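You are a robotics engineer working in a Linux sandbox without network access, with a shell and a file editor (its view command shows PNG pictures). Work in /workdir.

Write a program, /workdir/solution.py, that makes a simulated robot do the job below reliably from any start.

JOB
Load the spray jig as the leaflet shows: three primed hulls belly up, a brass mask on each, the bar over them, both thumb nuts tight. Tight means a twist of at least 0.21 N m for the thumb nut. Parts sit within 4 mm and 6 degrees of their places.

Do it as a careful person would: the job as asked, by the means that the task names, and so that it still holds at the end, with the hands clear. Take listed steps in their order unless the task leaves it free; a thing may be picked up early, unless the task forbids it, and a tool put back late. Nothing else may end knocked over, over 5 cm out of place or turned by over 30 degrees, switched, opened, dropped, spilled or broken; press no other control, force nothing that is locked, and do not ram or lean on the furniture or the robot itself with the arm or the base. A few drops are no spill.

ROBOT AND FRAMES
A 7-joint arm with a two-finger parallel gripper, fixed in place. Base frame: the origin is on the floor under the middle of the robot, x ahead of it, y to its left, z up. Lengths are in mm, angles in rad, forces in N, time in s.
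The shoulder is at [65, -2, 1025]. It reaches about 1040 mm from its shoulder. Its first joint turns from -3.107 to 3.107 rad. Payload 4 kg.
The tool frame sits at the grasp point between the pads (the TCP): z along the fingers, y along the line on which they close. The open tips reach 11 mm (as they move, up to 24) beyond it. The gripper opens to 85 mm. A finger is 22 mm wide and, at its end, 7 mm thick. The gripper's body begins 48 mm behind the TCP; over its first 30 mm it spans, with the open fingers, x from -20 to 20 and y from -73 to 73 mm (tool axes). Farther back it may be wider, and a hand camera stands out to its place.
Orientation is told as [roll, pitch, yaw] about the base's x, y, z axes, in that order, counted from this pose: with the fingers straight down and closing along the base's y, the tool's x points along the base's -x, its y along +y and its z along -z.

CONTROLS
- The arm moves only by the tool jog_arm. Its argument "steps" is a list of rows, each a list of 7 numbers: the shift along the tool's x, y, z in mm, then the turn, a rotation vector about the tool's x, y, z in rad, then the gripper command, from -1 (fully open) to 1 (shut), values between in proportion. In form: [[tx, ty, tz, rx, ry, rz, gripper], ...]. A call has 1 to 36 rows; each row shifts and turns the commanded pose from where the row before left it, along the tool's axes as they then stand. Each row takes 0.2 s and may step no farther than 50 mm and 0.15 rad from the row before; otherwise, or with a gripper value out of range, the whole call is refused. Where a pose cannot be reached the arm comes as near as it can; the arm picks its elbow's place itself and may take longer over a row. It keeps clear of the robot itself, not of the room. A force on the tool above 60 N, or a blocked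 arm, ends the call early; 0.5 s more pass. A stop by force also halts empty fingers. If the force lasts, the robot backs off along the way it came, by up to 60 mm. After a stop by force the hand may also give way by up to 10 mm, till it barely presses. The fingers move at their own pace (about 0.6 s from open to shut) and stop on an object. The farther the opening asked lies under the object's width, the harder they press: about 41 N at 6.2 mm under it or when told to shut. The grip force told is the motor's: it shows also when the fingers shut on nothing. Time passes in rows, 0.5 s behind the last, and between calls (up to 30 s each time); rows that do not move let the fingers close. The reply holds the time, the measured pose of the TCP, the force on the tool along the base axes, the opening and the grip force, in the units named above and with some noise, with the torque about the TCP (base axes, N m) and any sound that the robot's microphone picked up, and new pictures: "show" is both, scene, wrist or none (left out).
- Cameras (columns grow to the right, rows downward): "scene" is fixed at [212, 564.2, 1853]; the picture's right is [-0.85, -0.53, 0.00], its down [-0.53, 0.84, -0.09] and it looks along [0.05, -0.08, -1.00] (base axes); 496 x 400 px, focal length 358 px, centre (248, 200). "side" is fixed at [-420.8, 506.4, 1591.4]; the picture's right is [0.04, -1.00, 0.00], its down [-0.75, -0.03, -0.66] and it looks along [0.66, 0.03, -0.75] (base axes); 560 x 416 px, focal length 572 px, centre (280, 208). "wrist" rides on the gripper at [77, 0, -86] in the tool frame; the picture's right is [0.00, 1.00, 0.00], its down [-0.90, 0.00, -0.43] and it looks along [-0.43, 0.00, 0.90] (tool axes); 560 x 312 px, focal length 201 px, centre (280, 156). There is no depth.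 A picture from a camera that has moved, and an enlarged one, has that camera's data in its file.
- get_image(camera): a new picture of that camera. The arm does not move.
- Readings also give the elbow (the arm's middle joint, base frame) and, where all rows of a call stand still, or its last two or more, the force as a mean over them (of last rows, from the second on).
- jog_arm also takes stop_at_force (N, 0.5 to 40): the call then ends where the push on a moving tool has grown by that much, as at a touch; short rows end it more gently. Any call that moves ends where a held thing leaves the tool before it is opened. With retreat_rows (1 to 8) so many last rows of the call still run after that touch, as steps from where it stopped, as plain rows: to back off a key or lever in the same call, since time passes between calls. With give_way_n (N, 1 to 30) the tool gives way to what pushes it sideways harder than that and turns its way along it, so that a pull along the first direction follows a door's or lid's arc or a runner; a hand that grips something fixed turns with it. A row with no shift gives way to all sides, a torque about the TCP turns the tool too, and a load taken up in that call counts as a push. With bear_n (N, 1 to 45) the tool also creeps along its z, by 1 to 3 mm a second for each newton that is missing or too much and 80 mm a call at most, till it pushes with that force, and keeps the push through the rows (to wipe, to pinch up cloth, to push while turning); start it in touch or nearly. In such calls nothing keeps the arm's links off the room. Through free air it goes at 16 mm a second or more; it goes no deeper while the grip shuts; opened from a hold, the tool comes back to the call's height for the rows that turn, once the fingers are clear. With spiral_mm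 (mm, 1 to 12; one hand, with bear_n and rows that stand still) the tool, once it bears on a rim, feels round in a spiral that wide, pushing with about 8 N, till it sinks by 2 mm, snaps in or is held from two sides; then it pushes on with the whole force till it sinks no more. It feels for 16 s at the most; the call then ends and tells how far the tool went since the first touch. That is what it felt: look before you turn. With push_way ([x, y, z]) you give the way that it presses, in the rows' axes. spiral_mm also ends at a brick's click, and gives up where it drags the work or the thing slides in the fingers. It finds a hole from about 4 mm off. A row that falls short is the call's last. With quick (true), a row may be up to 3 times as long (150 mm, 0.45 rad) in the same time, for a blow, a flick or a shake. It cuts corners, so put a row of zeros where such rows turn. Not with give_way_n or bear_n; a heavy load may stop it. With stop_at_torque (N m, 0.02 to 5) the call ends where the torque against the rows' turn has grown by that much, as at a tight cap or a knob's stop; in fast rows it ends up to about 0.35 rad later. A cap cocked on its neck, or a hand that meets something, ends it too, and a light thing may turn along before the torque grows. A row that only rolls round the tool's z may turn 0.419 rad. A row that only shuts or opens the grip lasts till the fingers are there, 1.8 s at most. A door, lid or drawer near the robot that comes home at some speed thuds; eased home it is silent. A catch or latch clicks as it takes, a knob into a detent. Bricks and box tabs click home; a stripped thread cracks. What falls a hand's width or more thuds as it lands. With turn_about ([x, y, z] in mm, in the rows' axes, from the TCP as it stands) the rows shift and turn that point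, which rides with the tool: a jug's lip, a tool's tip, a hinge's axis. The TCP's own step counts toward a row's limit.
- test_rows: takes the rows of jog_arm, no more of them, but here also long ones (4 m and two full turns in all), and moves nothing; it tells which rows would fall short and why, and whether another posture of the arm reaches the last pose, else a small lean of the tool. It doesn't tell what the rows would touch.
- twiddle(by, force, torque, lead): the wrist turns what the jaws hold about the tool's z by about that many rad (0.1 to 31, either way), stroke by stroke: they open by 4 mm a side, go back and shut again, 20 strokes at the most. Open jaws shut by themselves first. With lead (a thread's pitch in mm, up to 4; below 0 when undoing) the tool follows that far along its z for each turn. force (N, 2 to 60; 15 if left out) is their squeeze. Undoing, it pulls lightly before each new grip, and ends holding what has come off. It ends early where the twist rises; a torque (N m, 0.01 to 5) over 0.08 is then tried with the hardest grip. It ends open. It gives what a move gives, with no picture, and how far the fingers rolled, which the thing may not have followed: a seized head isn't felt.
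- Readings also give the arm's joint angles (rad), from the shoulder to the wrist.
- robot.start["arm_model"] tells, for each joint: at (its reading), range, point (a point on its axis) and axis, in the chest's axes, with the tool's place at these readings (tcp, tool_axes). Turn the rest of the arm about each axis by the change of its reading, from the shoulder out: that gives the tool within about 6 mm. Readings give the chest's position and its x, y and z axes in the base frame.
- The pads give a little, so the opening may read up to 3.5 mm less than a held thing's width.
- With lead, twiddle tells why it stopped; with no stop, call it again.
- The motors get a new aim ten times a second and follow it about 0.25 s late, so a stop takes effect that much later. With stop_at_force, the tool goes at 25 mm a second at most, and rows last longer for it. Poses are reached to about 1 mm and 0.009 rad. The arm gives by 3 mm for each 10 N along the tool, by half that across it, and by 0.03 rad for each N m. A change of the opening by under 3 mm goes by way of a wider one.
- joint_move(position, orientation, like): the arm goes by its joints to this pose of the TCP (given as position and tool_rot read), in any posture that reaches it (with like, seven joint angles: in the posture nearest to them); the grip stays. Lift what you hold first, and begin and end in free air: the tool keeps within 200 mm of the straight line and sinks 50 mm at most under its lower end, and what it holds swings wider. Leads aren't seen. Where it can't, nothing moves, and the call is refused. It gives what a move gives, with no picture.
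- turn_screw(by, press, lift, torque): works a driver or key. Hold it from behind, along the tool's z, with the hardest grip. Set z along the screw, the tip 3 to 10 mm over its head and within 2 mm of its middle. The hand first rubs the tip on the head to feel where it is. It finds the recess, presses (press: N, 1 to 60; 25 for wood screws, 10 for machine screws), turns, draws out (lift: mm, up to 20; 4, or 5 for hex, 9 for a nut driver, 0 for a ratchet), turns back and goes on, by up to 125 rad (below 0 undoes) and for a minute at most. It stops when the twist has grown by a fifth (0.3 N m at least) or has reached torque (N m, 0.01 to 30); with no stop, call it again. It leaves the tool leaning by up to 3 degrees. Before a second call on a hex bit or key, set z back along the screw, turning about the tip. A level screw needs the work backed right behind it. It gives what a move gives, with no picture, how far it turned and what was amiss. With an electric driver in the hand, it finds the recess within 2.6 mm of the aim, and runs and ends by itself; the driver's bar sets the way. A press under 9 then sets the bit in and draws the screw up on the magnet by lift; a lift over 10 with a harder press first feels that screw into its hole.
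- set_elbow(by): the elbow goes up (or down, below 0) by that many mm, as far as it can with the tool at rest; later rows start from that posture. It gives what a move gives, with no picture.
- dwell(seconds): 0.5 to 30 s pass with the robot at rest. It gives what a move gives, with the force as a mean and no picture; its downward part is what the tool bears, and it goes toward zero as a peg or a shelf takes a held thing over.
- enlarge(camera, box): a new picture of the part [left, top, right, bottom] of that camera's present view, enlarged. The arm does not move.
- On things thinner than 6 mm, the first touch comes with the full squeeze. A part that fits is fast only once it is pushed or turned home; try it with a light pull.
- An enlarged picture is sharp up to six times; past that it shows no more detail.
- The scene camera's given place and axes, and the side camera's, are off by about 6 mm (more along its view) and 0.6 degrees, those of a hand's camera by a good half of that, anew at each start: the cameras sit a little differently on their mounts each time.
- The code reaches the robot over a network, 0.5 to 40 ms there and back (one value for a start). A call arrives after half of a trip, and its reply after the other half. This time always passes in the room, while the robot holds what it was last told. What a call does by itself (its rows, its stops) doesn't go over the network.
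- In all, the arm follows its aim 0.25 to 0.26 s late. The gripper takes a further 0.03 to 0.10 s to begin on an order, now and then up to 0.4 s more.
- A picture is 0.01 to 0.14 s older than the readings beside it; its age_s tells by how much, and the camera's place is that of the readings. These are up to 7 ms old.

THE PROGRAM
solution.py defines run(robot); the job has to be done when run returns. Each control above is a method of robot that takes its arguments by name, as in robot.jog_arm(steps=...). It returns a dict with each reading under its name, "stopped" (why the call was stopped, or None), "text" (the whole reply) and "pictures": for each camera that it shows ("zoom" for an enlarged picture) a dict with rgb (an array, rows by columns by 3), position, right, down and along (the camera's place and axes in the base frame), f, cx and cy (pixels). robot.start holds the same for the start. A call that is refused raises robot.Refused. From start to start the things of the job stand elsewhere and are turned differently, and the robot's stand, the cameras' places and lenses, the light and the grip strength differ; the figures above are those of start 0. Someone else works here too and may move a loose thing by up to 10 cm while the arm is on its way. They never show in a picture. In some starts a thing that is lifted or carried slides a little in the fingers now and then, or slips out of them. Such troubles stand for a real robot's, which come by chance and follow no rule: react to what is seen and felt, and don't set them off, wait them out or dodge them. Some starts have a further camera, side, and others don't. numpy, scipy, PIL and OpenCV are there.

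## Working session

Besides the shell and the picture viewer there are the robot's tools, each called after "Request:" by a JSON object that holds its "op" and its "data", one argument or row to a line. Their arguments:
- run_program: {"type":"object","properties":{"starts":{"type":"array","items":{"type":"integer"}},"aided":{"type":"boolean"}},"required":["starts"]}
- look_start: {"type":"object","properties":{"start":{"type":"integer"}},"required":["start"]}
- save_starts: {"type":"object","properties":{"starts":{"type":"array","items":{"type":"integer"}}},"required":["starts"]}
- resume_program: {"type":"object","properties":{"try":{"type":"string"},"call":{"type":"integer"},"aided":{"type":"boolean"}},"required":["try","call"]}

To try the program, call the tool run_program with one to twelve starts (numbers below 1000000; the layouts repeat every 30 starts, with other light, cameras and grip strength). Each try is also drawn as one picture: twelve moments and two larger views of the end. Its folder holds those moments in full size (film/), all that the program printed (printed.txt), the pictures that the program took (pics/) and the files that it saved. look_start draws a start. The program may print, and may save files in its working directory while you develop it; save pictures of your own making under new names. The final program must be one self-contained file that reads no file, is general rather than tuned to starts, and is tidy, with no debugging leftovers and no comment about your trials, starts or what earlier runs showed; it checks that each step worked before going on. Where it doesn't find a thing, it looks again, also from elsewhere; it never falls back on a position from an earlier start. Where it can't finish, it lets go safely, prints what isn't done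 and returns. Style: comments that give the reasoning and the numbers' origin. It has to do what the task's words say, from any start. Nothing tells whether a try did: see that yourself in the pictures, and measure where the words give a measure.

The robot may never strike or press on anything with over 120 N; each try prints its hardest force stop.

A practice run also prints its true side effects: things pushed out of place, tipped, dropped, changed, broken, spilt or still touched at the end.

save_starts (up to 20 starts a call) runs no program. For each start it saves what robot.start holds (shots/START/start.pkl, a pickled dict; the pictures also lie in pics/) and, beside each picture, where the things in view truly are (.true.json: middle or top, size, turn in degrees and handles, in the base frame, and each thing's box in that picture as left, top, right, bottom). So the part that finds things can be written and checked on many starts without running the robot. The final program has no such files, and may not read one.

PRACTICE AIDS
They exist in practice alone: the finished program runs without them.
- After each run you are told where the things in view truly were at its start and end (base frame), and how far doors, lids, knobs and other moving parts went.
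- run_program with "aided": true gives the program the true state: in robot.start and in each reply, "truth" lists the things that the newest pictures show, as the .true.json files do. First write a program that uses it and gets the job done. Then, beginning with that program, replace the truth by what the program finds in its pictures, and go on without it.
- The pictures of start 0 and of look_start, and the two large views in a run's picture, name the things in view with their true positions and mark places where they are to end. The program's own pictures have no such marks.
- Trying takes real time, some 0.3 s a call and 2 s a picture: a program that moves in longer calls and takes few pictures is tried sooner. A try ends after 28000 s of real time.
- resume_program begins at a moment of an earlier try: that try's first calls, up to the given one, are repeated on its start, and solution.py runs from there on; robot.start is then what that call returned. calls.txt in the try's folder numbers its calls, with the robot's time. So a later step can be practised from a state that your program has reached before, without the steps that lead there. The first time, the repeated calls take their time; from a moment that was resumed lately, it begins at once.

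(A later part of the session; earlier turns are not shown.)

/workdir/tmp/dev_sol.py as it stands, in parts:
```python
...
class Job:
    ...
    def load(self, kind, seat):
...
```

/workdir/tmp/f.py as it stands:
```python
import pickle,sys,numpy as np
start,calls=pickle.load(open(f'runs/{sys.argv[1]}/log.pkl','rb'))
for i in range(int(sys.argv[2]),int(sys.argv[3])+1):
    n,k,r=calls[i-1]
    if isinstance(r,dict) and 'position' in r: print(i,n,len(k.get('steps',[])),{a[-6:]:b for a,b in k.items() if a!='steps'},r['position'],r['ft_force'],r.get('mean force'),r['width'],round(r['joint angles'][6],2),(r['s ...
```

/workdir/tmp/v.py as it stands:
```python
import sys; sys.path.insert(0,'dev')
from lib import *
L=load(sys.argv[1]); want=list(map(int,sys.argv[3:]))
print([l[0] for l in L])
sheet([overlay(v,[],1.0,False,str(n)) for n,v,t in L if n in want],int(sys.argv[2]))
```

```bash
cd /workdir && python3 tmp/f.py 021_start18 99 107 | cut -c1-170; awk '{n=substr($1,2)+0} n>=80&&n<=116' runs/021_start18/dbg.txt | cut -c1-120; python3 - <<'E'
import pickle,numpy as np
for i in range(30):
    s=pickle.load(open(f'/workdir/shots/{i}/start.pkl','rb')); p=s['position']
    print(i,int(np.hypot(p[0]-65,p[1])),int(p[2]),np.round(s['joint angles'][:4],1),end=' | ' if i%2==0 else '\n')
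E
timeout 100 python3 tmp/v.py 021_start18 3 88 99 103 107 111 115 | tail -1
```

```text
100 jog_arm 1 {} [264.7, 715.5, 1005.4] [0.3, 0.1, 0.2] [0.08, -0.05, -0.14] 85.3 -0.03 
102 jog_arm 11 {} [239.3, 910.8, 843.3] [-0.2, 0.3, -0.1] [0.06, 0.28, -0.09] 85.3 -0.48 
104 jog_arm 1 {} [239.3, 910.6, 842.6] [0.4, -1.0, -0.7] [-0.17, -0.1, 0.23] 85.3 -0.48 
106 jog_arm 10 {} [172.9, 767.0, 988.5] [-0.2, 0.4, -0.7] [-0.2, -0.55, 0.33] 85.3 -0.75 
[81]   touch -0.8
[81] plan hull D855 lean 0.7 cost 7.3 False
[85] measure hull 1/-0 0.9 0.88
[85] plan hull D855 lean 0.6 cost 7.0 False
[89] measure hull 1/-0 0.97 0.86
[93] TROUBLE the fingers shut to 0 mm, which is not the hull 0.0 (88.6,346.8,27.5 yaw -12.1 tilt 145.6)
[99] stock n0/0 m1/0 b2/-0 m2/0 m1/1 n0/0 h1/-180
[99] pull
[103] measure hull 1/0 0.95 0.4
[107] stock n0/0 m1/0 b2/-0 m2/0 m1/1 n0/0 h0/-180
[107] pull
[111] measure hull 2/0 0.94 0.45
[115] stock n0/0 m1/0 b2/-0 m2/0 m1/1 n0/0 h1/-180
[115] pull
0 405 1105 [ 1.3  0.5 -1.4  1.4] | 1 361 1074 [-0.1  0.2 -0.7  1.6]
2 410 1000 [ 0.7  0.3 -0.1  1.7] | 3 446 1052 [ 1.4  0.3 -0.1  1.4]
4 365 1092 [ 1.5  0.1 -0.   1.6] | 5 399 1041 [-0.1  0.3 -0.6  1.6]
6 456 1000 [ 0.4  0.4 -0.3  1.5] | 7 438 1009 [ 1.6  0.4 -0.4  1.6]
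8 488 1008 [ 0.4  0.5 -0.2  1.4] | 9 454 1037 [ 1.5  0.4 -0.   1.4]
10 460 1013 [ 1.6  0.4 -0.   1.5] | 11 375 1089 [ 1.6  0.2 -0.   1.6]
12 428 1026 [1.1 0.3 0.  1.5] | 13 448 1076 [ 1.6  0.3 -0.1  1.4]
14 399 1055 [-0.   0.3 -0.6  1.5] | 15 402 1045 [ 0.7  0.2 -0.1  1.6]
16 392 1094 [ 1.2  0.2 -0.   1.5] | 17 378 1067 [ 1.7  0.2 -0.   1.6]
18 428 1029 [ 0.6  0.3 -0.1  1.5] | 19 384 1053 [ 1.6  0.2 -0.2  1.6]
20 398 1007 [ 1.   0.3 -0.   1.7] | 21 399 1021 [-0.1  0.3 -0.7  1.6]
22 401 1027 [ 0.   0.3 -0.7  1.6] | 23 348 1102 [ 1.2  0.1 -0.   1.6]
24 430 1016 [ 0.7  0.3 -0.   1.6] | 25 444 1017 [ 1.3  0.4 -0.1  1.5]
26 457 1056 [1.6 0.4 0.1 1.4] | 27 399 1086 [ 0.   0.3 -0.5  1.5]
28 473 1017 [ 0.9  0.4 -0.   1.4] | 29 451 1060 [1.5 0.3 0.  1.4]
[3, 5, 7, 9, 11, 20, 24, 28, 33, 38, 46, 55, 59, 64, 69, 76, 85, 89, 99, 103, 107, 111, 115, 119, 123, 127, 131, 135, 139, 143, 147, 151, 155, 159, 163, 167, 171, 175, 179, 183, 187, 191]
```

View /workdir/tmp/a.png

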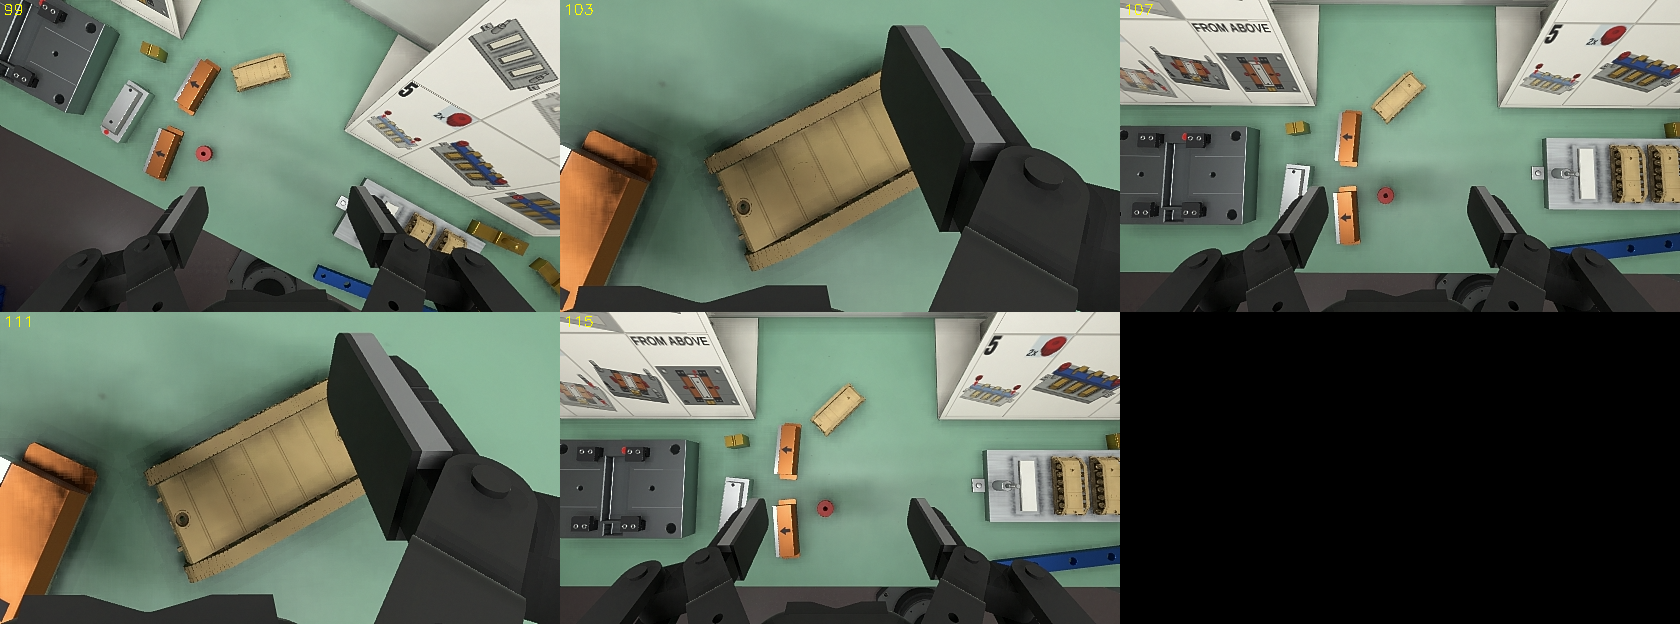

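```bash
cd /workdir; wc -l dev/*.py; cat dev/a_geom.py dev/c_arm.py
```

```text
  211 dev/a_geom.py
  379 dev/b_vision.py
   41 dev/base0.py
  132 dev/c_arm.py
  205 dev/d_plan.py
  466 dev/e_job.py
   89 dev/fit0.py
   36 dev/lib.py
    6 dev/truth.py
   38 dev/z_dev.py
 1603 total
"""Load the spray jig: three hulls, three masks, the clamp bar, two thumb nuts.

The fixed cameras only say roughly where the jig is. Everything exact comes from
the wrist camera, which is first calibrated on the jig: outlines of simple solid
models are fitted to the edges in its pictures. Each part is measured where it
lies, again in the fingers just above its seat, and once more after release.

Units: mm, rad, N. A pose is a 4 x 4 matrix in the base frame. The jig's frame
lies on the bench under the middle of its plate, x toward the leaflet.
"""
import itertools
from collections import Counter

import cv2
import numpy as np
from scipy.ndimage import gaussian_filter1d, map_coordinates
from scipy.optimize import least_squares
from scipy.spatial import ConvexHull, cKDTree
from scipy.spatial.transform import Rotation


class Trouble(Exception):
    """A step did not work and may be tried again; the text says what was seen or felt."""


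class Stuck(Exception):
    """The job cannot go on."""


# ---------------------------------------------------------------- poses

def pose(x=0.0, y=0.0, z=0.0, yaw=0.0):
    c, s = np.cos(yaw), np.sin(yaw)
    return np.array([[c, -s, 0, x], [s, c, 0, y], [0, 0, 1, z], [0, 0, 0, 1.0]])


def motion(change):
    """The pose of a shift (first three numbers) and a rotation vector."""
    out = pose(*change[:3])
    out[:3, :3] = Rotation.from_rotvec(change[3:6]).as_matrix()
    return out


def change_between(a, b):
    """Shift and rotation vector that lead from pose a to pose b, in a's axes."""
    step = inverse(a) @ b
    return np.r_[step[:3, 3], Rotation.from_matrix(step[:3, :3]).as_rotvec()]


def inverse(frame):
    return np.linalg.inv(frame)


def carry(frame, points):
    return np.asarray(points, float) @ frame[:3, :3].T + frame[:3, 3]


def raised(frame, height):
    return pose(z=height) @ frame


def heading(frame):
    return np.arctan2(frame[1, 0], frame[0, 0])


def tilt(frame):
    return np.arccos(np.clip(frame[2, 2], -1, 1))


def apart(a, b):
    """Level distance between two poses."""
    return np.linalg.norm(a[:2, 3] - b[:2, 3])


def wrap(angle, period=2 * np.pi):
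    return (angle + period / 2) % period - period / 2


def unit(angle):
    return np.array([np.cos(angle), np.sin(angle), 0.0])


FINGERS_DOWN = np.diag([1.0, -1.0, -1.0, 1.0])


def hand_pose(point, yaw, lean=0.0):
    """Fingers down, camera on the side `yaw`; a lean points the fingers that way."""
    return pose(*point, yaw) @ FINGERS_DOWN @ motion([0, 0, 0, 0, lean, 0])


# ---------------------------------------------------------------- models
# All sizes were measured with the wrist camera, by fitting these same outlines
# to enlarged pictures from several sides; the jig's heights also by touch.

def box(x0, x1, y0, y1, z0, z1):
    return np.array(list(itertools.product((x0, x1), (y0, y1), (z0, z1))), float)


def ring(x, y, radius, z):
    angles = np.linspace(0, 2 * np.pi, 24, endpoint=False)
    return np.c_[x + radius * np.cos(angles), y + radius * np.sin(angles), np.full(24, z)]


def post(x, y, radius, z0, z1, chamfer=0.0):
    return np.r_[ring(x, y, radius, z0), ring(x, y, radius, z1 - chamfer),
                 ring(x, y, radius - chamfer, z1)]


def prism(profile, half_width):
    return np.array([(x, y, z) for x, z in profile for y in (-half_width, half_width)], float)


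class Shape:
    """A thing as convex solids, and the edges by which it is measured.

    `tone` names the picture measure that falls across the solids' outline; only
    the outline above `lowest` is used, as shadows blur the foot of some things.
    `marks` are flat outlines (corners, tone, +1 if the tone is higher inside).
    """

    def __init__(self, solids, tone=None, lowest=-1.0, marks=()):
        self.solids, self.tone, self.lowest, self.marks = solids, tone, lowest, marks
        self.corners = np.concatenate(solids)
        self.size = np.ptp(self.corners, axis=0)
        self.skin = np.concatenate([self._skin(solid) for solid in solids])

    def _skin(self, solid):
        """Points that cover a solid's faces, closely enough to judge clearance."""
        spacing = max(3.0, self.size.max() / 60)
        points = []
        for a, b, c in solid[ConvexHull(solid).simplices]:
            u, v = np.meshgrid(*(np.linspace(0, 1, int(np.linalg.norm(e - a) / spacing) + 2)
                                 for e in (b, c)))
            keep = u + v <= 1.001
            points.append(a + np.outer(u[keep], b - a) + np.outer(v[keep], c - a))
        points = np.concatenate(points)
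        return points[np.unique(np.round(points / spacing * 1.5), axis=0, return_index=True)[1]]


PLATE_TOP, PAD_TOP, POST_TOP, STUD_TOP = 12.0, 17.0, 33.0, 53.4
PAD_YS, STUD_YS = (-66.0, 0.0, 66.0), (-116.0, 116.0)
JIG = Shape(
    [box(-62.2, 62.2, -131.2, 131.2, 0, PLATE_TOP), box(-12, 12, -155, 155, 0, 4)]
    + [post(0, y, 9, PLATE_TOP, POST_TOP) for y in STUD_YS]
    + [post(0, y, 4, POST_TOP, STUD_TOP, 1) for y in STUD_YS],
    tone="not green", lowest=PLATE_TOP - 0.1,
    # A pad's white face ends at the foot of its chamfer.
    marks=[(box(-43.1, 43.1, y - 12.5, y + 12.5, 16.4, 16.4), "light", 1) for y in PAD_YS])

# The hull lies belly up, its nose toward +x. The two screw holes in its belly
# tell the nose from the tail.
BELLY = 14.0
HULL_HOLES = np.array([[25.4, 0, BELLY], [-43.7, 0, BELLY]])
HULL = Shape([prism([(-49, 0), (48.7, 0), (47.2, 9.8), (32, 18.1), (-34, 18.1), (-47.8, 12.1)], 20.3)],
             tone="warm")

MASK = Shape([box(-53.4, 53.4, -13.4, 13.4, 13, 14.7), box(-53.4, -51.6, -13.4, 13.4, 0, 14.7),
              box(51.6, 53.4, -13.4, 13.4, 0, 14.7), box(-13, 13, -13.3, 13.3, 14.7, 20),
              post(0, 0, 5.8, 20, 43.3, 2)], tone="warm")

# The bar's sides are nearly black, so it is measured by its top face alone.
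BAR = Shape([box(-131, 131, -13, 13, 0, 10)],
            marks=[(box(-131, 131, -13, 13, 10, 10), "blue", 1)]
            + [(ring(x, 0, 7.0, 10), "blue", -1) for x in PAD_YS]
            + [(ring(x, 0, 4.55, 10), "blue", -1) for x in STUD_YS])

NUT = Shape([post(0, 0, 8.8, 0, 7.5), post(0, 0, 13.9, 7.5, 18, 0.5)], tone="red",
            marks=[(ring(0, 0, 4.2, 18), "light", -1)])

# The leaflet's frame lies at the middle of its foot; it leans away from the jig.
LEAFLET = Shape([prism([(0, 0), (0, 6), (170, 268), (193, 0)], 210)])
WALL = Shape([box(210, 215, -500, 500, 0, 400)])  # in the leaflet's frame, just behind it

SHAPES = {"hull": HULL, "mask": MASK, "bar": BAR, "nut": NUT}


def tip_reach(opening):
    """How far the fingertips stand beyond the TCP.

    They swing on 57 mm links, which gives the stated 11 mm open and 24 mm shut.
    """
    return np.sqrt(57.15 ** 2 - (opening / 2 - 5.4) ** 2) - 32.5


def hand_solids(opening):
    """What the hand hides from its camera, in the tool frame, a little too large."""
    tip, half = tip_reach(opening), opening / 2
    solids = [box(-22, 22, -50, 50, -70, -48)]
    for side in (-1, 1):
        finger = np.r_[box(-12, 12, half - 0.7, half + 8.5, tip + 1, tip + 1),
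                       box(-12, 12, half - 0.7, half + 15, tip - 38, tip - 38)]
        links = np.r_[box(-18, 18, half, half + 26, tip - 35, tip - 50),
                      box(-20, 20, 5, 75, -60, -60)]
        solids += [finger * [1, side, 1], links * [1, side, 1]]
    return solids


def hand_balls(opening):
    """The hand, its camera and the wrist as balls (x, y, z, radius) in the tool frame."""
    tip, half = tip_reach(opening), opening / 2
    balls = [(77, 0, -95, 30), (45, 0, -115, 28), (0, 0, -90, 42), (0, 0, -130, 45),
             (0, 0, -180, 52), (0, 0, -230, 56), (0, 0, -290, 70)]
    for side in (-1, 1):
        for x, back in itertools.product((-8, -2.7, 2.7, 8), (3, 9, 16, 23, 30)):
            balls.append((x, side * (half + 3.5 + back / 12), tip - back, 3.5 + back / 12))
        # The knuckles span 73 mm a side when open, and draw in as the fingers shut.
        balls += [(0, side * (half + 11), tip - 46, 15), (0, side * (half / 2 + 30), -45, 20),
                  (0, side * (44 + half / 5), -70, 22), (45, side * 25, -170, 26)]
    return np.array(balls, float)


# ---------------------------------------------------------------- the arm

FULL_OPENING = 85.0


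def hand_angles(frame):
    """A hand pose's yaw, as in hand_pose, and what is left of its turn (tool axes)."""
    yaw = np.arctan2(frame[0, 1], -frame[1, 1])
    return yaw, change_between(hand_pose(frame[:3, 3], yaw), frame)[3:]


class Arm:
    """Moves in base-frame poses.

    Every path begins at the measured pose, so the 1 mm by which a move may miss
    does not add up, and a repeated move takes most of it out.
    """

    def __init__(self, robot):
        self.robot = robot
        self.note(robot.start)
        self.grip = float(1 - 2 * min(self.width, FULL_OPENING) / FULL_OPENING)
        model = robot.start["arm_model"]
        joints = np.array(model["point"])
        self.shoulder = np.r_[joints[0, :2], joints[1, 2]] + robot.start["chest position"]
        self.upper_arm = np.linalg.norm(joints[3] - joints[1])
        self.forearm = np.linalg.norm(joints[5] - joints[3])
        self.hand_length = np.linalg.norm(model["tcp"] - joints[5])

    def note(self, reply):
        self.reply = reply
        self.pose = pose(*reply["position"])
        self.pose[:3, :3] = Rotation.from_euler("xyz", reply["tool_rot"]).as_matrix() * [-1, 1, -1]
        self.width = reply["width"]
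        self.joints = reply["joint angles"]
        return reply

    def bearing(self, frame):
        return np.arctan2(frame[1, 3] - self.shoulder[1], frame[0, 3] - self.shoulder[0])

    def distance(self, frame):
        return np.linalg.norm(frame[:2, 3] - self.shoulder[:2])

    def posture(self, hand):
        """With the elbow up: spare reach, the wrist's bend and the last joint's roll.

        A bend to the side counts half, and an upward one is negative.
        """
        out = hand[:3, 3] - self.hand_length * hand[:3, 2] - self.shoulder
        reach = np.linalg.norm(out)
        out /= reach
        left = unit(np.arctan2(out[1], out[0]) + np.pi / 2)
        dip = np.arccos(np.clip((self.forearm ** 2 + reach ** 2 - self.upper_arm ** 2)
                                / (2 * self.forearm * reach), -1, 1))
        hinge = np.cross(out * np.cos(dip) - np.cross(out, left) * np.sin(dip), hand[:3, 2])
        roll = np.arctan2(hinge @ hand[:3, 0], -hinge @ hand[:3, 1])
        bend = hinge @ left + 0.5 * np.linalg.norm(np.cross(hinge, left))
        return self.upper_arm + self.forearm - reach, bend, roll

    def at_ease(self, hand):
        """Whether a pose keeps off a straight elbow, a straight wrist and the roll's stop (3.05)."""
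        spare, bend, roll = self.posture(hand)
        return spare > 12 and bend > 0.2 and abs(roll) < 2.75

    def path(self, goals, step):
        """Poses one row apart through these goals, turning the way the last joint allows."""
        poses = [self.pose]
        roll = self.joints[6]
        for goal in goals:
            start = poses[-1]
            (yaw0, lean0), (yaw1, lean1) = hand_angles(start), hand_angles(goal)
            turn, end_roll = wrap(yaw1 - yaw0), self.posture(goal)[2]
            if abs(turn) > 0.2:
                needed = end_roll - roll + wrap(self.bearing(goal) - self.bearing(start))
                turn = needed + wrap(turn - needed)
                roll = end_roll
            shift = goal[:3, 3] - start[:3, 3]
            # 0.14 rad keeps under the 0.15 that a row may turn.
            count = int(max(np.linalg.norm(shift) / step,
                            (abs(turn) + np.linalg.norm(lean1 - lean0)) / 0.14)) + 1
            for share in np.arange(1, count + 1) / count:
                poses.append(hand_pose(start[:3, 3] + share * shift, yaw0 + share * turn)
                             @ motion(np.r_[0, 0, 0, lean0 + share * (lean1 - lean0)]))
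        return poses

    def rows(self, poses):
        return [[*map(float, change_between(a, b)), self.grip] for a, b in zip(poses, poses[1:])]

    def can_follow(self, poses):
        """Ask the robot whether it reaches every pose; a long path is thinned to 36 rows."""
        picks = np.unique(np.linspace(0, len(poses) - 1, 37).round().astype(int))
        try:
            reply = self.robot.test_rows(steps=self.rows([poses[k] for k in picks]))
        except self.robot.Refused:
            return False
        return not reply.get("would fall short")

    def follow(self, poses, **options):
        """Run a path. Returns why the robot stopped, or None if it arrived."""
        poses = poses + poses[-1:] * 3  # the arm settles for 0.6 s, so that pictures are true
        for first in range(0, len(poses) - 1, 36):
            part = poses[first:first + 37]
            if self.jog(self.rows(part), **options)["stopped"]:
                return self.reply["stopped"]
            miss = change_between(part[-1], self.pose)
            if np.linalg.norm(miss[:3]) > 12 or np.linalg.norm(miss[3:]) > 0.06:
                return "the arm fell short"
        return None

    def jog(self, rows, **options):
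        return self.note(self.robot.jog_arm(steps=rows, **options))

    def move(self, goal, step=35.0, **options):
        return self.follow(self.path([goal], step), **options)

    def rise(self, height, step=20.0, **options):
        return self.move(raised(self.pose, height), step, **options)

    def roll(self, angle):
        """Turn clockwise, seen from above, about the tool's own axis."""
        count = int(abs(angle) / 0.3) + 1
        return self.jog([[0, 0, 0, 0, 0, float(angle / count), self.grip]] * count)

    def open_to(self, opening):
        """Set the fingers' opening; 0 shuts them with the full squeeze."""
        self.grip = float(1 - 2 * opening / FULL_OPENING)
        self.jog([[0, 0, 0, 0, 0, 0, self.grip]])

    def feel_round(self):
        """Bear straight down and feel for a way in, in a spiral as wide as the aim may be off."""
        self.jog([[0, 0, 0, 0, 0, 0, self.grip]] * 3, bear_n=10, spiral_mm=2.5,
                 push_way=[float(-v) for v in self.pose[2, :3]])
```

```bash
cd /workdir; cat dev/e_job.py
```

```text
# ---------------------------------------------------------------- the job

USUAL_BENCH_HEIGHT = 740.0  # only where the first fit begins; a touch then measures it

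# How far over its seat a part first can meet something: the pad's top, the hull's
# belly, the pegs' tops and the stud's top.
ENTRY = {"hull": 5.0, "mask": 13.0, "bar": 23.0, "nut": STUD_TOP - POST_TOP - 10}

# Where a seated part is touched to learn its height: a hull's track, a mask's peg,
# the bar between two pegs, a nut's top.
TOPS = {"hull": (0, 17, 18.1), "mask": (0, 0, 43.3), "bar": (33, 0, 10), "nut": (0, 0, 18)}

TIGHT = 0.21  # N m, from the job


class Job:
    def __init__(self, robot):
        self.robot, self.arm = robot, Arm(robot)
        self.wrist = Camera()
        self.first_view = View(robot.start["pictures"]["wrist"], self.wrist)
        self.lens = inverse(self.arm.pose) @ self.first_view.given  # the camera in the tool frame
        self.jig = self.bench = None
        self.grasp = None  # the grasp that the fingers are shut in

    # ------------------------------------------------------------ looking

    def look(self, at=None, margin=12.0):
        """A wrist picture, enlarged around the points `at` if they are given."""
        hand = (self.arm.pose, self.arm.width)
        if at is not None:
            whole = self.first_view
            whole.given = self.arm.pose @ self.lens
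            pixels = whole.project(at)
            size = np.array(whole.rgb.shape[1::-1], float)
            border = margin * whole.scale(np.mean(at, axis=0))
            low, high = np.clip([pixels.min(0) - border, pixels.max(0) + border], 0, size)
            # Past six times an enlargement shows nothing new.
            half = size / 2 * max(np.max((high - low) / size), 1 / 5.5)
            if half[0] < 0.45 * size[0]:
                middle = np.clip((low + high) / 2, half, size - half)
                window = [int(round(v)) for v in np.r_[middle - half, middle + half]]
                return View(self.robot.enlarge(camera="wrist", box=window)["pictures"]["zoom"], self.wrist, hand)
        return View(self.robot.get_image(camera="wrist")["pictures"]["wrist"], self.wrist, hand)

    def over_jig(self, x, y, z, yaw=0.0, lean=0.0):
        return hand_pose(carry(self.jig, [x, y, z]), heading(self.jig) + yaw, lean)

    def find_jig(self):
        """Find the jig roughly; where the arm hides it, swing the hand aside and look again."""
        pictures = self.robot.start["pictures"]
        for bearing in (0.6, 0.0, 1.2, -0.6, 1.8, None):
            for name in ("side", "scene", "wrist"):
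                if name in pictures:
                    camera = Camera()
                    camera.balance(pictures[name]["rgb"])
                    found = spot_jig(View(pictures[name], camera), USUAL_BENCH_HEIGHT)
                    if found and found[0] > 0.6:
                        self.jig = found[1]
                        return
            if bearing is not None:
                self.swing_to(self.lookout(bearing))
                pictures = {name: self.robot.get_image(camera=name)["pictures"][name] for name in pictures}
        raise Stuck("the jig was not found")

    def lookout(self, bearing):
        """A hand pose near the robot and 100 mm higher than the leaflet, looking outward."""
        x, y, _ = self.arm.shoulder + 420 * unit(bearing)
        return hand_pose([x, y, USUAL_BENCH_HEIGHT + LEAFLET.size[2] + 100], bearing, 0.3)

    def swing_to(self, goal):
        """Move high over the bench, around the robot rather than through it."""
        start, end = self.arm.bearing(self.arm.pose), self.arm.bearing(goal)
        vias = [self.lookout((start + end) / 2)] if abs(end - start) > 0.8 else []
        self.run_path(self.arm.path(vias + [goal], 35.0))

    def overview(self):
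        """A wrist picture from high above that shows the jig and the leaflet's foot."""
        for x, z in ((-60, 300), (-20, 340), (-100, 260)):
            self.swing_to(self.over_jig(x, 0, z, 0, 0.3))
            picture = self.robot.get_image(camera="wrist")["pictures"]["wrist"]
            self.wrist.balance(picture["rgb"])
            view = View(picture, self.wrist, (self.arm.pose, self.arm.width))
            found = spot_jig(view, USUAL_BENCH_HEIGHT)
            if found:
                self.jig = fit([view], JIG, found[1], reaches=(12, 6, 3, 2))[0]
                if spot_leaflet(view, self.jig)[0] > 0.5:
                    return view
        raise Stuck("the hand's camera did not find the jig and its leaflet")

    def calibrate(self):
        """Find the jig, the bench's height and the wrist camera's mount, each to a fraction of a mm."""
        self.arm.open_to(FULL_OPENING)
        overview = self.overview()
        # Seen from three sides, a shift of the camera can't pass for a shift of the jig.
        views = []
        for place in ((0, -60, 85, -1.7), (-25, 0, 125, 0), (0, 60, 85, 1.7), (-30, 0, 80, 0)):
            self.go(self.over_jig(*place))
            views.append(self.look(carry(self.jig, JIG.solids[0])))
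        self.jig = fit(views, JIG, self.jig, ON_A_LEVEL, (10, 5, 2.5, 1), calibrate=True)[0]
        # Nor can pictures tell a low bench from a high camera, so the middle pad is touched.
        self.jig = raised(self.jig, self.touch(carry(self.jig, [0, 0, PAD_TOP]), 25))
        self.jig, agreement = fit(views, JIG, self.jig, ON_A_LEVEL, (4, 2, 1, 1, 1), calibrate=True)
        if agreement < 0.7:
            raise Stuck("the jig's outline does not match its pictures")
        leaflet = spot_leaflet(overview, self.jig)[1]
        dbg("jig", pp(self.jig), round(agreement, 2), (self.wrist.mount * [1, 1, 1, 1000, 1000, 1000]).round(1))
        dbg("leaflet", pp(inverse(self.jig) @ leaflet))
        self.bench = Bench(self.arm, self.jig, leaflet)
        self.take_stock(overview)

    def take_stock(self, view):
        """Bring the list of loose parts and the map of bare bench up to date from a wide view."""
        bench = self.bench
        view.hide([carry(bench.leaflet, LEAFLET.solids[0])] + [s for part in bench.fitted for s in part.solids()])
        bench.bare |= bench.plan.draw(view, view.colour("bench")) > 0.9
        bench.loose = [part for part in bench.loose if not is_gone(view, part)]
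        for new in find_parts(view, bench.plan):
            rivals = [part for part in bench.loose if part.overlaps(new)]
            if all(new.sureness > part.sureness - 0.1 for part in rivals):
                if rivals and rivals[0].frame[:3, 0] @ new.frame[:3, 0] < 0:  # keep a hull's nose
                    new.frame = new.frame @ pose(yaw=np.pi)
                bench.loose = [part for part in bench.loose if part not in rivals] + [new]
        dbg("stock", " ".join(p.kind[0] + err(p.kind, p.frame) for p in bench.loose))

    def glance(self, point, distance=380.0, turn=0.0):
        hand = self.bench.viewpoint(point, distance, turn)
        if hand is not None:
            self.arm.open_to(FULL_OPENING)
            self.travel(hand)
            self.take_stock(self.look())

    def survey(self, turn=0.0):
        """Look over the bench until every part that is still needed has been seen."""
        needed = Counter(kind for kind, _ in STEPS[len(self.bench.fitted):])
        for x, y in ((10, -300), (10, 300), (200, 320), (200, -320), (-40, 0)):
            self.glance(carry(self.jig, [x, y, 0]), turn=turn * np.sign(y))
            if y > 0 and not needed - Counter(part.kind for part in self.bench.loose):
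                return

    def close_up(self, part, frame, margin=12.0):
        """An enlarged picture of a part at a pose, without the parts that it would blend into."""
        view = self.look(carry(frame, part.shape.corners), margin)
        view.hide([solid for other in self.bench.loose + self.bench.fitted
                   if other is not part and other.shape.tone == part.shape.tone for solid in other.solids()])
        return view

    def measure(self, part):
        """Measure a loose part from close above. Returns whether it is still about there."""
        view = self.look(carry(part.frame, part.shape.corners), 18)
        frame, agreement = fit([view], part.shape, part.frame, reaches=(10, 5, 2.5, 1, 1))
        if part.kind == "nut":
            frame = pose(*frame[:3, 3], heading(part.frame))
        if part.kind == "hull" and nose_evidence(view, frame) < 0:
            frame, agreement = fit([view], HULL, frame @ pose(yaw=np.pi), reaches=(2, 1, 1))
        dbg("measure", part.kind, err(part.kind, frame), round(agreement, 2), round(nose_evidence(view, frame), 2) if part.kind == "hull" else "")
        if likeness(view, part.kind, frame, agreement) < 0.5:
            return False
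        part.frame, part.sureness = frame, 1.0
        return True

    def see_held(self, grasp):
        """Measure how a part lies in the fingers."""
        part, expected = grasp.part, self.arm.pose @ grasp.held
        view = self.close_up(part, expected)
        x, y, z = self.arm.pose[:3, :3].T
        ways = np.array([[*x, 0, 0, 0], [*y, 0, 0, 0], [*z, 0, 0, 0], [0, 0, 0, *y], [0, 0, 0, *expected[:3, 2]]]).T
        slid, slid_agreement = fit([view], part.shape, expected, ways, (6, 3, 1.5, 1, 1))
        frame, agreement = fit([view], part.shape, expected, ON_A_LEVEL, (4, 2, 1, 1))
        dbg("held", fmt(change_between(expected, frame)), round(agreement, 2), fmt(change_between(expected, slid)), round(slid_agreement, 2), "true", off(part.kind, expected), "w", self.arm.width)
        LOG.setdefault("held", []).append((len(LOG["r"].calls), part.kind, expected, self.wrist.mount.copy(), [(p.kind, p.frame) for p in self.bench.loose + self.bench.fitted if p is not part]))
        if slid_agreement > agreement + 0.2:
            frame, agreement = slid, slid_agreement
        if agreement < 0.5:
            raise Trouble(f"the {part.kind} does not lie in the fingers as it should")
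        if part.kind == "nut":
            frame = frame @ pose(yaw=heading(expected) - heading(frame))
        grasp.held = inverse(self.arm.pose) @ frame

    # ------------------------------------------------------------ moving

    def run_path(self, path, **options):
        stopped = self.arm.follow(path, **options)
        if stopped:
            raise Trouble(stopped)

    def go(self, goal, step=35.0):
        self.run_path(self.arm.path([goal], step))

    def travel(self, goal):
        for goals in self.bench.routes(goal, self.arm.width, self.grasp):
            path = self.arm.path(goals, 25.0 if self.grasp else 35.0)
            if self.arm.can_follow(path):
                return self.run_path(path)
            dbg("cannot follow", len(goals))
        raise Trouble("there is no clear way for the hand")

    def touch(self, point, doubt=8.0):
        """Feel with the shut fingertips how far a surface lies above the point where it should be."""
        arm = self.arm
        hand = hand_pose(point, hand_angles(arm.pose)[0]) @ pose(z=-tip_reach(0))
        arm.open_to(0)
        self.go(raised(hand, doubt + 4), 12)
        arm.move(raised(hand, -doubt), 2, stop_at_force=3)
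        height = arm.pose[2, 3] - hand[2, 3] + 0.5  # the arm gives by so much under the touch
        self.go(raised(hand, 55), 12)
        arm.open_to(FULL_OPENING)
        return height

    def at_travel_height(self, place):
        return raised(place, self.jig[2, 3] + TRAVEL - place[2, 3])

    # ------------------------------------------------------------ handling

    def hover(self, part, hand, opening):
        """Bring the hand over a pose at a part. Returns the part's shift, or None if it is far."""
        before, above = part.frame, raised(hand, TRAVEL)
        # Wide open, the fingers hide less of the part.
        wide = self.bench.room(self.bench.obstacles(part), above, FULL_OPENING) > 15
        self.arm.open_to(FULL_OPENING if wide else opening)
        self.travel(above)
        if not self.measure(part):
            self.bench.loose.remove(part)
            self.glance(before[:3, 3])
            return None
        if apart(before, part.frame) > 8 or abs(wrap(heading(part.frame) - heading(before))) > 0.1:
            return None
        self.arm.open_to(opening)
        return part.frame @ inverse(before)

    def pull_round(self, part, first, last):
        shift = self.hover(part, first, 0)
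        if shift is not None:
            if not self.arm.move(shift @ first, 5, stop_at_force=6):
                self.arm.move(shift @ last, 4, stop_at_force=12)
                self.arm.move(shift @ pose(*((first - last)[:3, 3] / 6)) @ last, 4)
            self.arm.rise(TRAVEL)
            self.glance(part.frame[:3, 3])

    def approach(self, kind, seat):
        """Bring the hand over a part that is to be moved next. Returns the grasp, freshly measured."""
        bench, surveys = self.bench, 0
        for _ in range(12):
            parts = [part for part in bench.loose if part.kind == kind]
            grasp = bench.choose(parts, seat)
            pull = None if grasp or kind != "hull" else next(filter(None, map(bench.pull, parts)), None)
            if not grasp and not pull and surveys:
                grasp = bench.make_room(parts)
            if grasp:
                dbg("plan", grasp.part.kind, f"D{self.arm.distance(grasp.part.frame):.0f} lean {np.pi - tilt(grasp.hand):.1f} cost {grasp.cost:.1f}", grasp.final)
                shift = self.hover(grasp.part, grasp.hand, grasp.opening)
                if shift is not None:
                    grasp.hand = shift @ grasp.hand
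                    return grasp
            elif pull:
                dbg("pull")
                self.pull_round(*pull)
            elif surveys < 2:
                self.survey(turn=0.7 * surveys)
                surveys += 1
            else:
                break
        raise Stuck(f"the {kind} is out of the hand's reach" if parts else f"no further {kind} was found")

    def take(self, grasp):
        arm, kind = self.arm, grasp.part.kind
        for height in (12, 0):
            if arm.move(raised(grasp.hand, height), 5, stop_at_force=6):
                raise Trouble(f"the fingers met something beside the {kind}")
        arm.open_to(0)
        if abs(arm.width - GRIPS[kind][0]) > 4:
            raise Trouble(f"the fingers shut to {arm.width:.0f} mm, which is not the {kind}")
        # Closing may have shifted and turned the part, but it still stands on the same level.
        closed = arm.pose @ grasp.held
        grasp.held = inverse(arm.pose) @ pose(*closed[:2, 3], grasp.part.frame[2, 3], heading(closed))
        self.see_held(grasp)
        self.grasp = grasp
        self.go(raised(arm.pose, TRAVEL), 12)

    def align(self, grasp, place):
        """Steer a held part to a pose in free air, until its corners are within 0.6 mm sideways."""
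        corners = grasp.part.shape.corners
        for _ in range(4):
            self.arm.move(place @ inverse(grasp.held), 3, stop_at_force=4)
            if np.abs(carry(self.arm.pose @ grasp.held, corners) - carry(place, corners))[:, :2].max() < 0.6:
                break

    def lower(self, grasp, place, entry):
        """Bring a held part down on a place till it bears."""
        arm = self.arm
        self.travel(self.at_travel_height(place) @ inverse(grasp.held))
        self.go(raised(place, entry + 12) @ inverse(grasp.held), 10)
        self.see_held(grasp)
        self.align(grasp, raised(place, entry + 3))
        stopped = arm.move(raised(place, -8) @ inverse(grasp.held), 2, stop_at_force=4)
        dbg("  down", fmt(change_between(place, arm.pose @ grasp.held)), str(stopped)[:60])
        if arm.width < GRIPS[grasp.part.kind][0] - 4:
            raise Trouble(f"the {grasp.part.kind} left the fingers")

    def insert(self, grasp):
        """Put a held part on its seat; the height at which it bears tells whether it went in."""
        arm, kind = self.arm, grasp.part.kind

        def height():
            return (arm.pose @ grasp.held)[2, 3] - grasp.place[2, 3]

        for _ in range(2):
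            self.lower(grasp, grasp.place, ENTRY[kind])
            if height() > 2:
                arm.feel_round()
                dbg("  felt", fmt(change_between(grasp.place, arm.pose @ grasp.held)), str(arm.reply["stopped"])[:50])
                if height() <= 2:  # the spiral may have carried it along its seat
                    arm.move(raised(grasp.place, height() + 1) @ inverse(grasp.held), 1, stop_at_force=8)
                    dbg("  back", fmt(change_between(grasp.place, arm.pose @ grasp.held)), str(arm.reply["stopped"])[:50])
                    return
                self.go(self.at_travel_height(arm.pose @ grasp.held) @ inverse(grasp.held), 5)
            else:
                return
        raise Trouble(f"the {kind} does not go onto its seat")

    def start_thread(self, grasp):
        """Press a nut on its stud and give it a long first turn; a light pull tells if it caught."""
        arm, axis = self.arm, pose(*grasp.place[:3, 3])
        for _ in range(3):
            self.lower(grasp, grasp.place, ENTRY["nut"])
            turns = np.arange(0, min(arm.joints[6] + 2.6, 4.6), 0.14)
            arm.follow([axis @ pose(yaw=-turn) @ inverse(axis) @ arm.pose for turn in turns], bear_n=4)
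            dbg("first turn", round(turns[-1], 1), arm.reply["stopped"], arm.reply["ft_force"], fmt(change_between(grasp.place, arm.pose @ grasp.held)))
            if arm.rise(6, 1, stop_at_force=9):
                dbg("  caught", arm.reply["ft_force"], arm.pose[2, 3])
                return
            dbg("NOT CAUGHT")
            self.go(self.at_travel_height(arm.pose @ grasp.held) @ inverse(grasp.held), 5)
        raise Trouble("the nut does not catch on its stud")

    def screw_on(self, grasp):
        self.start_thread(grasp)
        # About 7 mm of a 1.25 mm thread are left, and a call turns some 16 rad.
        for _ in range(5):
            reply = self.arm.note(self.robot.twiddle(by=20, force=15, torque=0.3, lead=1.25))
            if reply["stopped"]:
                break
        self.grasp = None
        if not any(self.tighten(grasp.place) > TIGHT for _ in range(3)):
            raise Stuck(f"a nut does not hold {TIGHT} N m")

    def tighten(self, place):
        """Turn a nut on with the full squeeze. Returns the twist that it held.

        The torque reading scatters by 0.1 N m while the fingers grip, so twiddle may
        stop too soon; here only means of eight readings count. The turn ends at 0.38 N m,
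        four times their scatter above what is asked. A weak grip slips over the knob's
        corners at about 0.3 N m instead, and is given two of its ten sides to get there.
        """
        arm, width = self.arm, GRIPS["nut"][0]
        arm.open_to(width + 10)
        arm.roll(arm.joints[6] - 0.7)  # the last joint runs down while tightening
        self.go(hand_pose(carry(place, [0, 0, 4 + tip_reach(width)]), hand_angles(arm.pose)[0]), 3)
        arm.open_to(0)
        if abs(arm.width - width) > 4:
            raise Trouble("the nut is not on its stud")
        torques, most = [], 0.0
        while most < 0.38 and len(torques) < 65:
            torques.append(arm.roll(0.02)["torque"][2])
            most = max(most, sum(torques[-8:]) / 8)
        dbg("   twist", round(most, 2), len(torques), "grip", arm.reply["grip_force"], arm.width)
        return most

    def let_go(self, kind):
        self.grasp = None
        self.arm.open_to(max(self.arm.width, GRIPS[kind][0]) + 8)
        self.arm.rise(TRAVEL, 10)

    def put_down(self, grasp, place):
        self.lower(grasp, place, 0.0)
        self.let_go(grasp.part.kind)
        grasp.part.frame = place

    def confirm(self, part, seat):
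        """Look at, and touch, a part that was left on its seat. Returns whether it sits there."""
        view = self.look(carry(seat, part.shape.corners))
        frame, agreement = fit([view], part.shape, seat, ON_A_LEVEL, (4, 2, 1, 1))
        dbg("  put", fmt(change_between(seat, frame)), round(agreement, 2), "true", off(part.kind, seat))
        if is_gone(view, Part(part.kind, seat)):
            raise Trouble(f"the {part.kind} is not on its seat")
        height = self.touch(carry(seat, TOPS[part.kind]))
        dbg("  touch", round(height, 1))
        part.frame = raised(frame, height if height > 2 else 0)
        turn = 0.0 if part.kind == "nut" else wrap(heading(frame) - heading(seat))
        # These are inside the job's 4 mm and 6 degrees by as much as the measuring may err.
        return abs(height) < 2 and apart(frame, seat) < 3 and abs(turn) < np.radians(4.5)

    def recover(self, grasp):
        """After a mishap, put back what is still held, or look where it has got to."""
        part = grasp.part
        if self.grasp and self.arm.width > GRIPS[part.kind][0] - 4:
            return self.put_down(grasp, part.frame)
        spot = (self.arm.pose @ grasp.held)[:3, 3] * [1, 1, 0] + [0, 0, self.jig[2, 3]]
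        self.let_go(part.kind)
        self.bench.loose.remove(part)
        self.glance(spot)

    def next_seat(self):
        fitted = self.bench.fitted
        kind, seat = STEPS[len(fitted)]
        seat = self.jig @ seat
        if kind == "mask":
            # It has less play between the tracks (0.7 mm) than the hull has on its pad.
            change = change_between(seat, fitted[-len(PAD_YS)].frame)
            seat = seat @ pose(y=change[1], yaw=change[5])
        return kind, seat

    def load_next(self):
        """Do the next of the leaflet's steps."""
        kind, seat = self.next_seat()
        for _ in range(10):
            grasp = None
            try:
                grasp = self.approach(kind, seat)
                self.take(grasp)
                if not grasp.final:
                    self.put_down(grasp, grasp.place)
                    continue
                if kind == "nut":
                    self.screw_on(grasp)
                else:
                    self.insert(grasp)
                self.let_go(kind)
                if self.confirm(grasp.part, grasp.place):
                    self.bench.loose.remove(grasp.part)
                    self.bench.fitted.append(grasp.part)
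                    return
                dbg("NOT CONFIRMED")
            except Trouble as trouble:
                dbg("TROUBLE", trouble, self.arm.width, pp(inverse(self.jig) @ self.arm.pose))
                if grasp:
                    self.recover(grasp)
                else:
                    self.withdraw()
        raise Stuck(f"the {kind} could not be brought to its seat")

    def withdraw(self):
        """Set down whatever is held, and take the hand well clear."""
        arm = self.arm
        if self.grasp:
            arm.rise(-2 * TRAVEL, 5, stop_at_force=4)
            self.let_go(self.grasp.part.kind)
        if self.bench:
            self.travel(self.over_jig(-80, 0, 220))


def run(robot):
    job = Job(robot)
    try:
        job.find_jig()
        job.calibrate()
        job.survey()
        while len(job.bench.fitted) < len(STEPS):
            job.load_next()
        print("The jig is loaded and both nuts are tight.")
    except (Trouble, Stuck, robot.Refused) as reason:
        left = Counter(kind for kind, _ in STEPS[len(job.bench.fitted) if job.bench else 0:])
        print(f"Not done: {reason}. Still to fit: {dict(left)}.")
    try:
        job.withdraw()
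    except (Trouble, robot.Refused) as reason:
        print(f"The hand could not withdraw: {reason}.")
```

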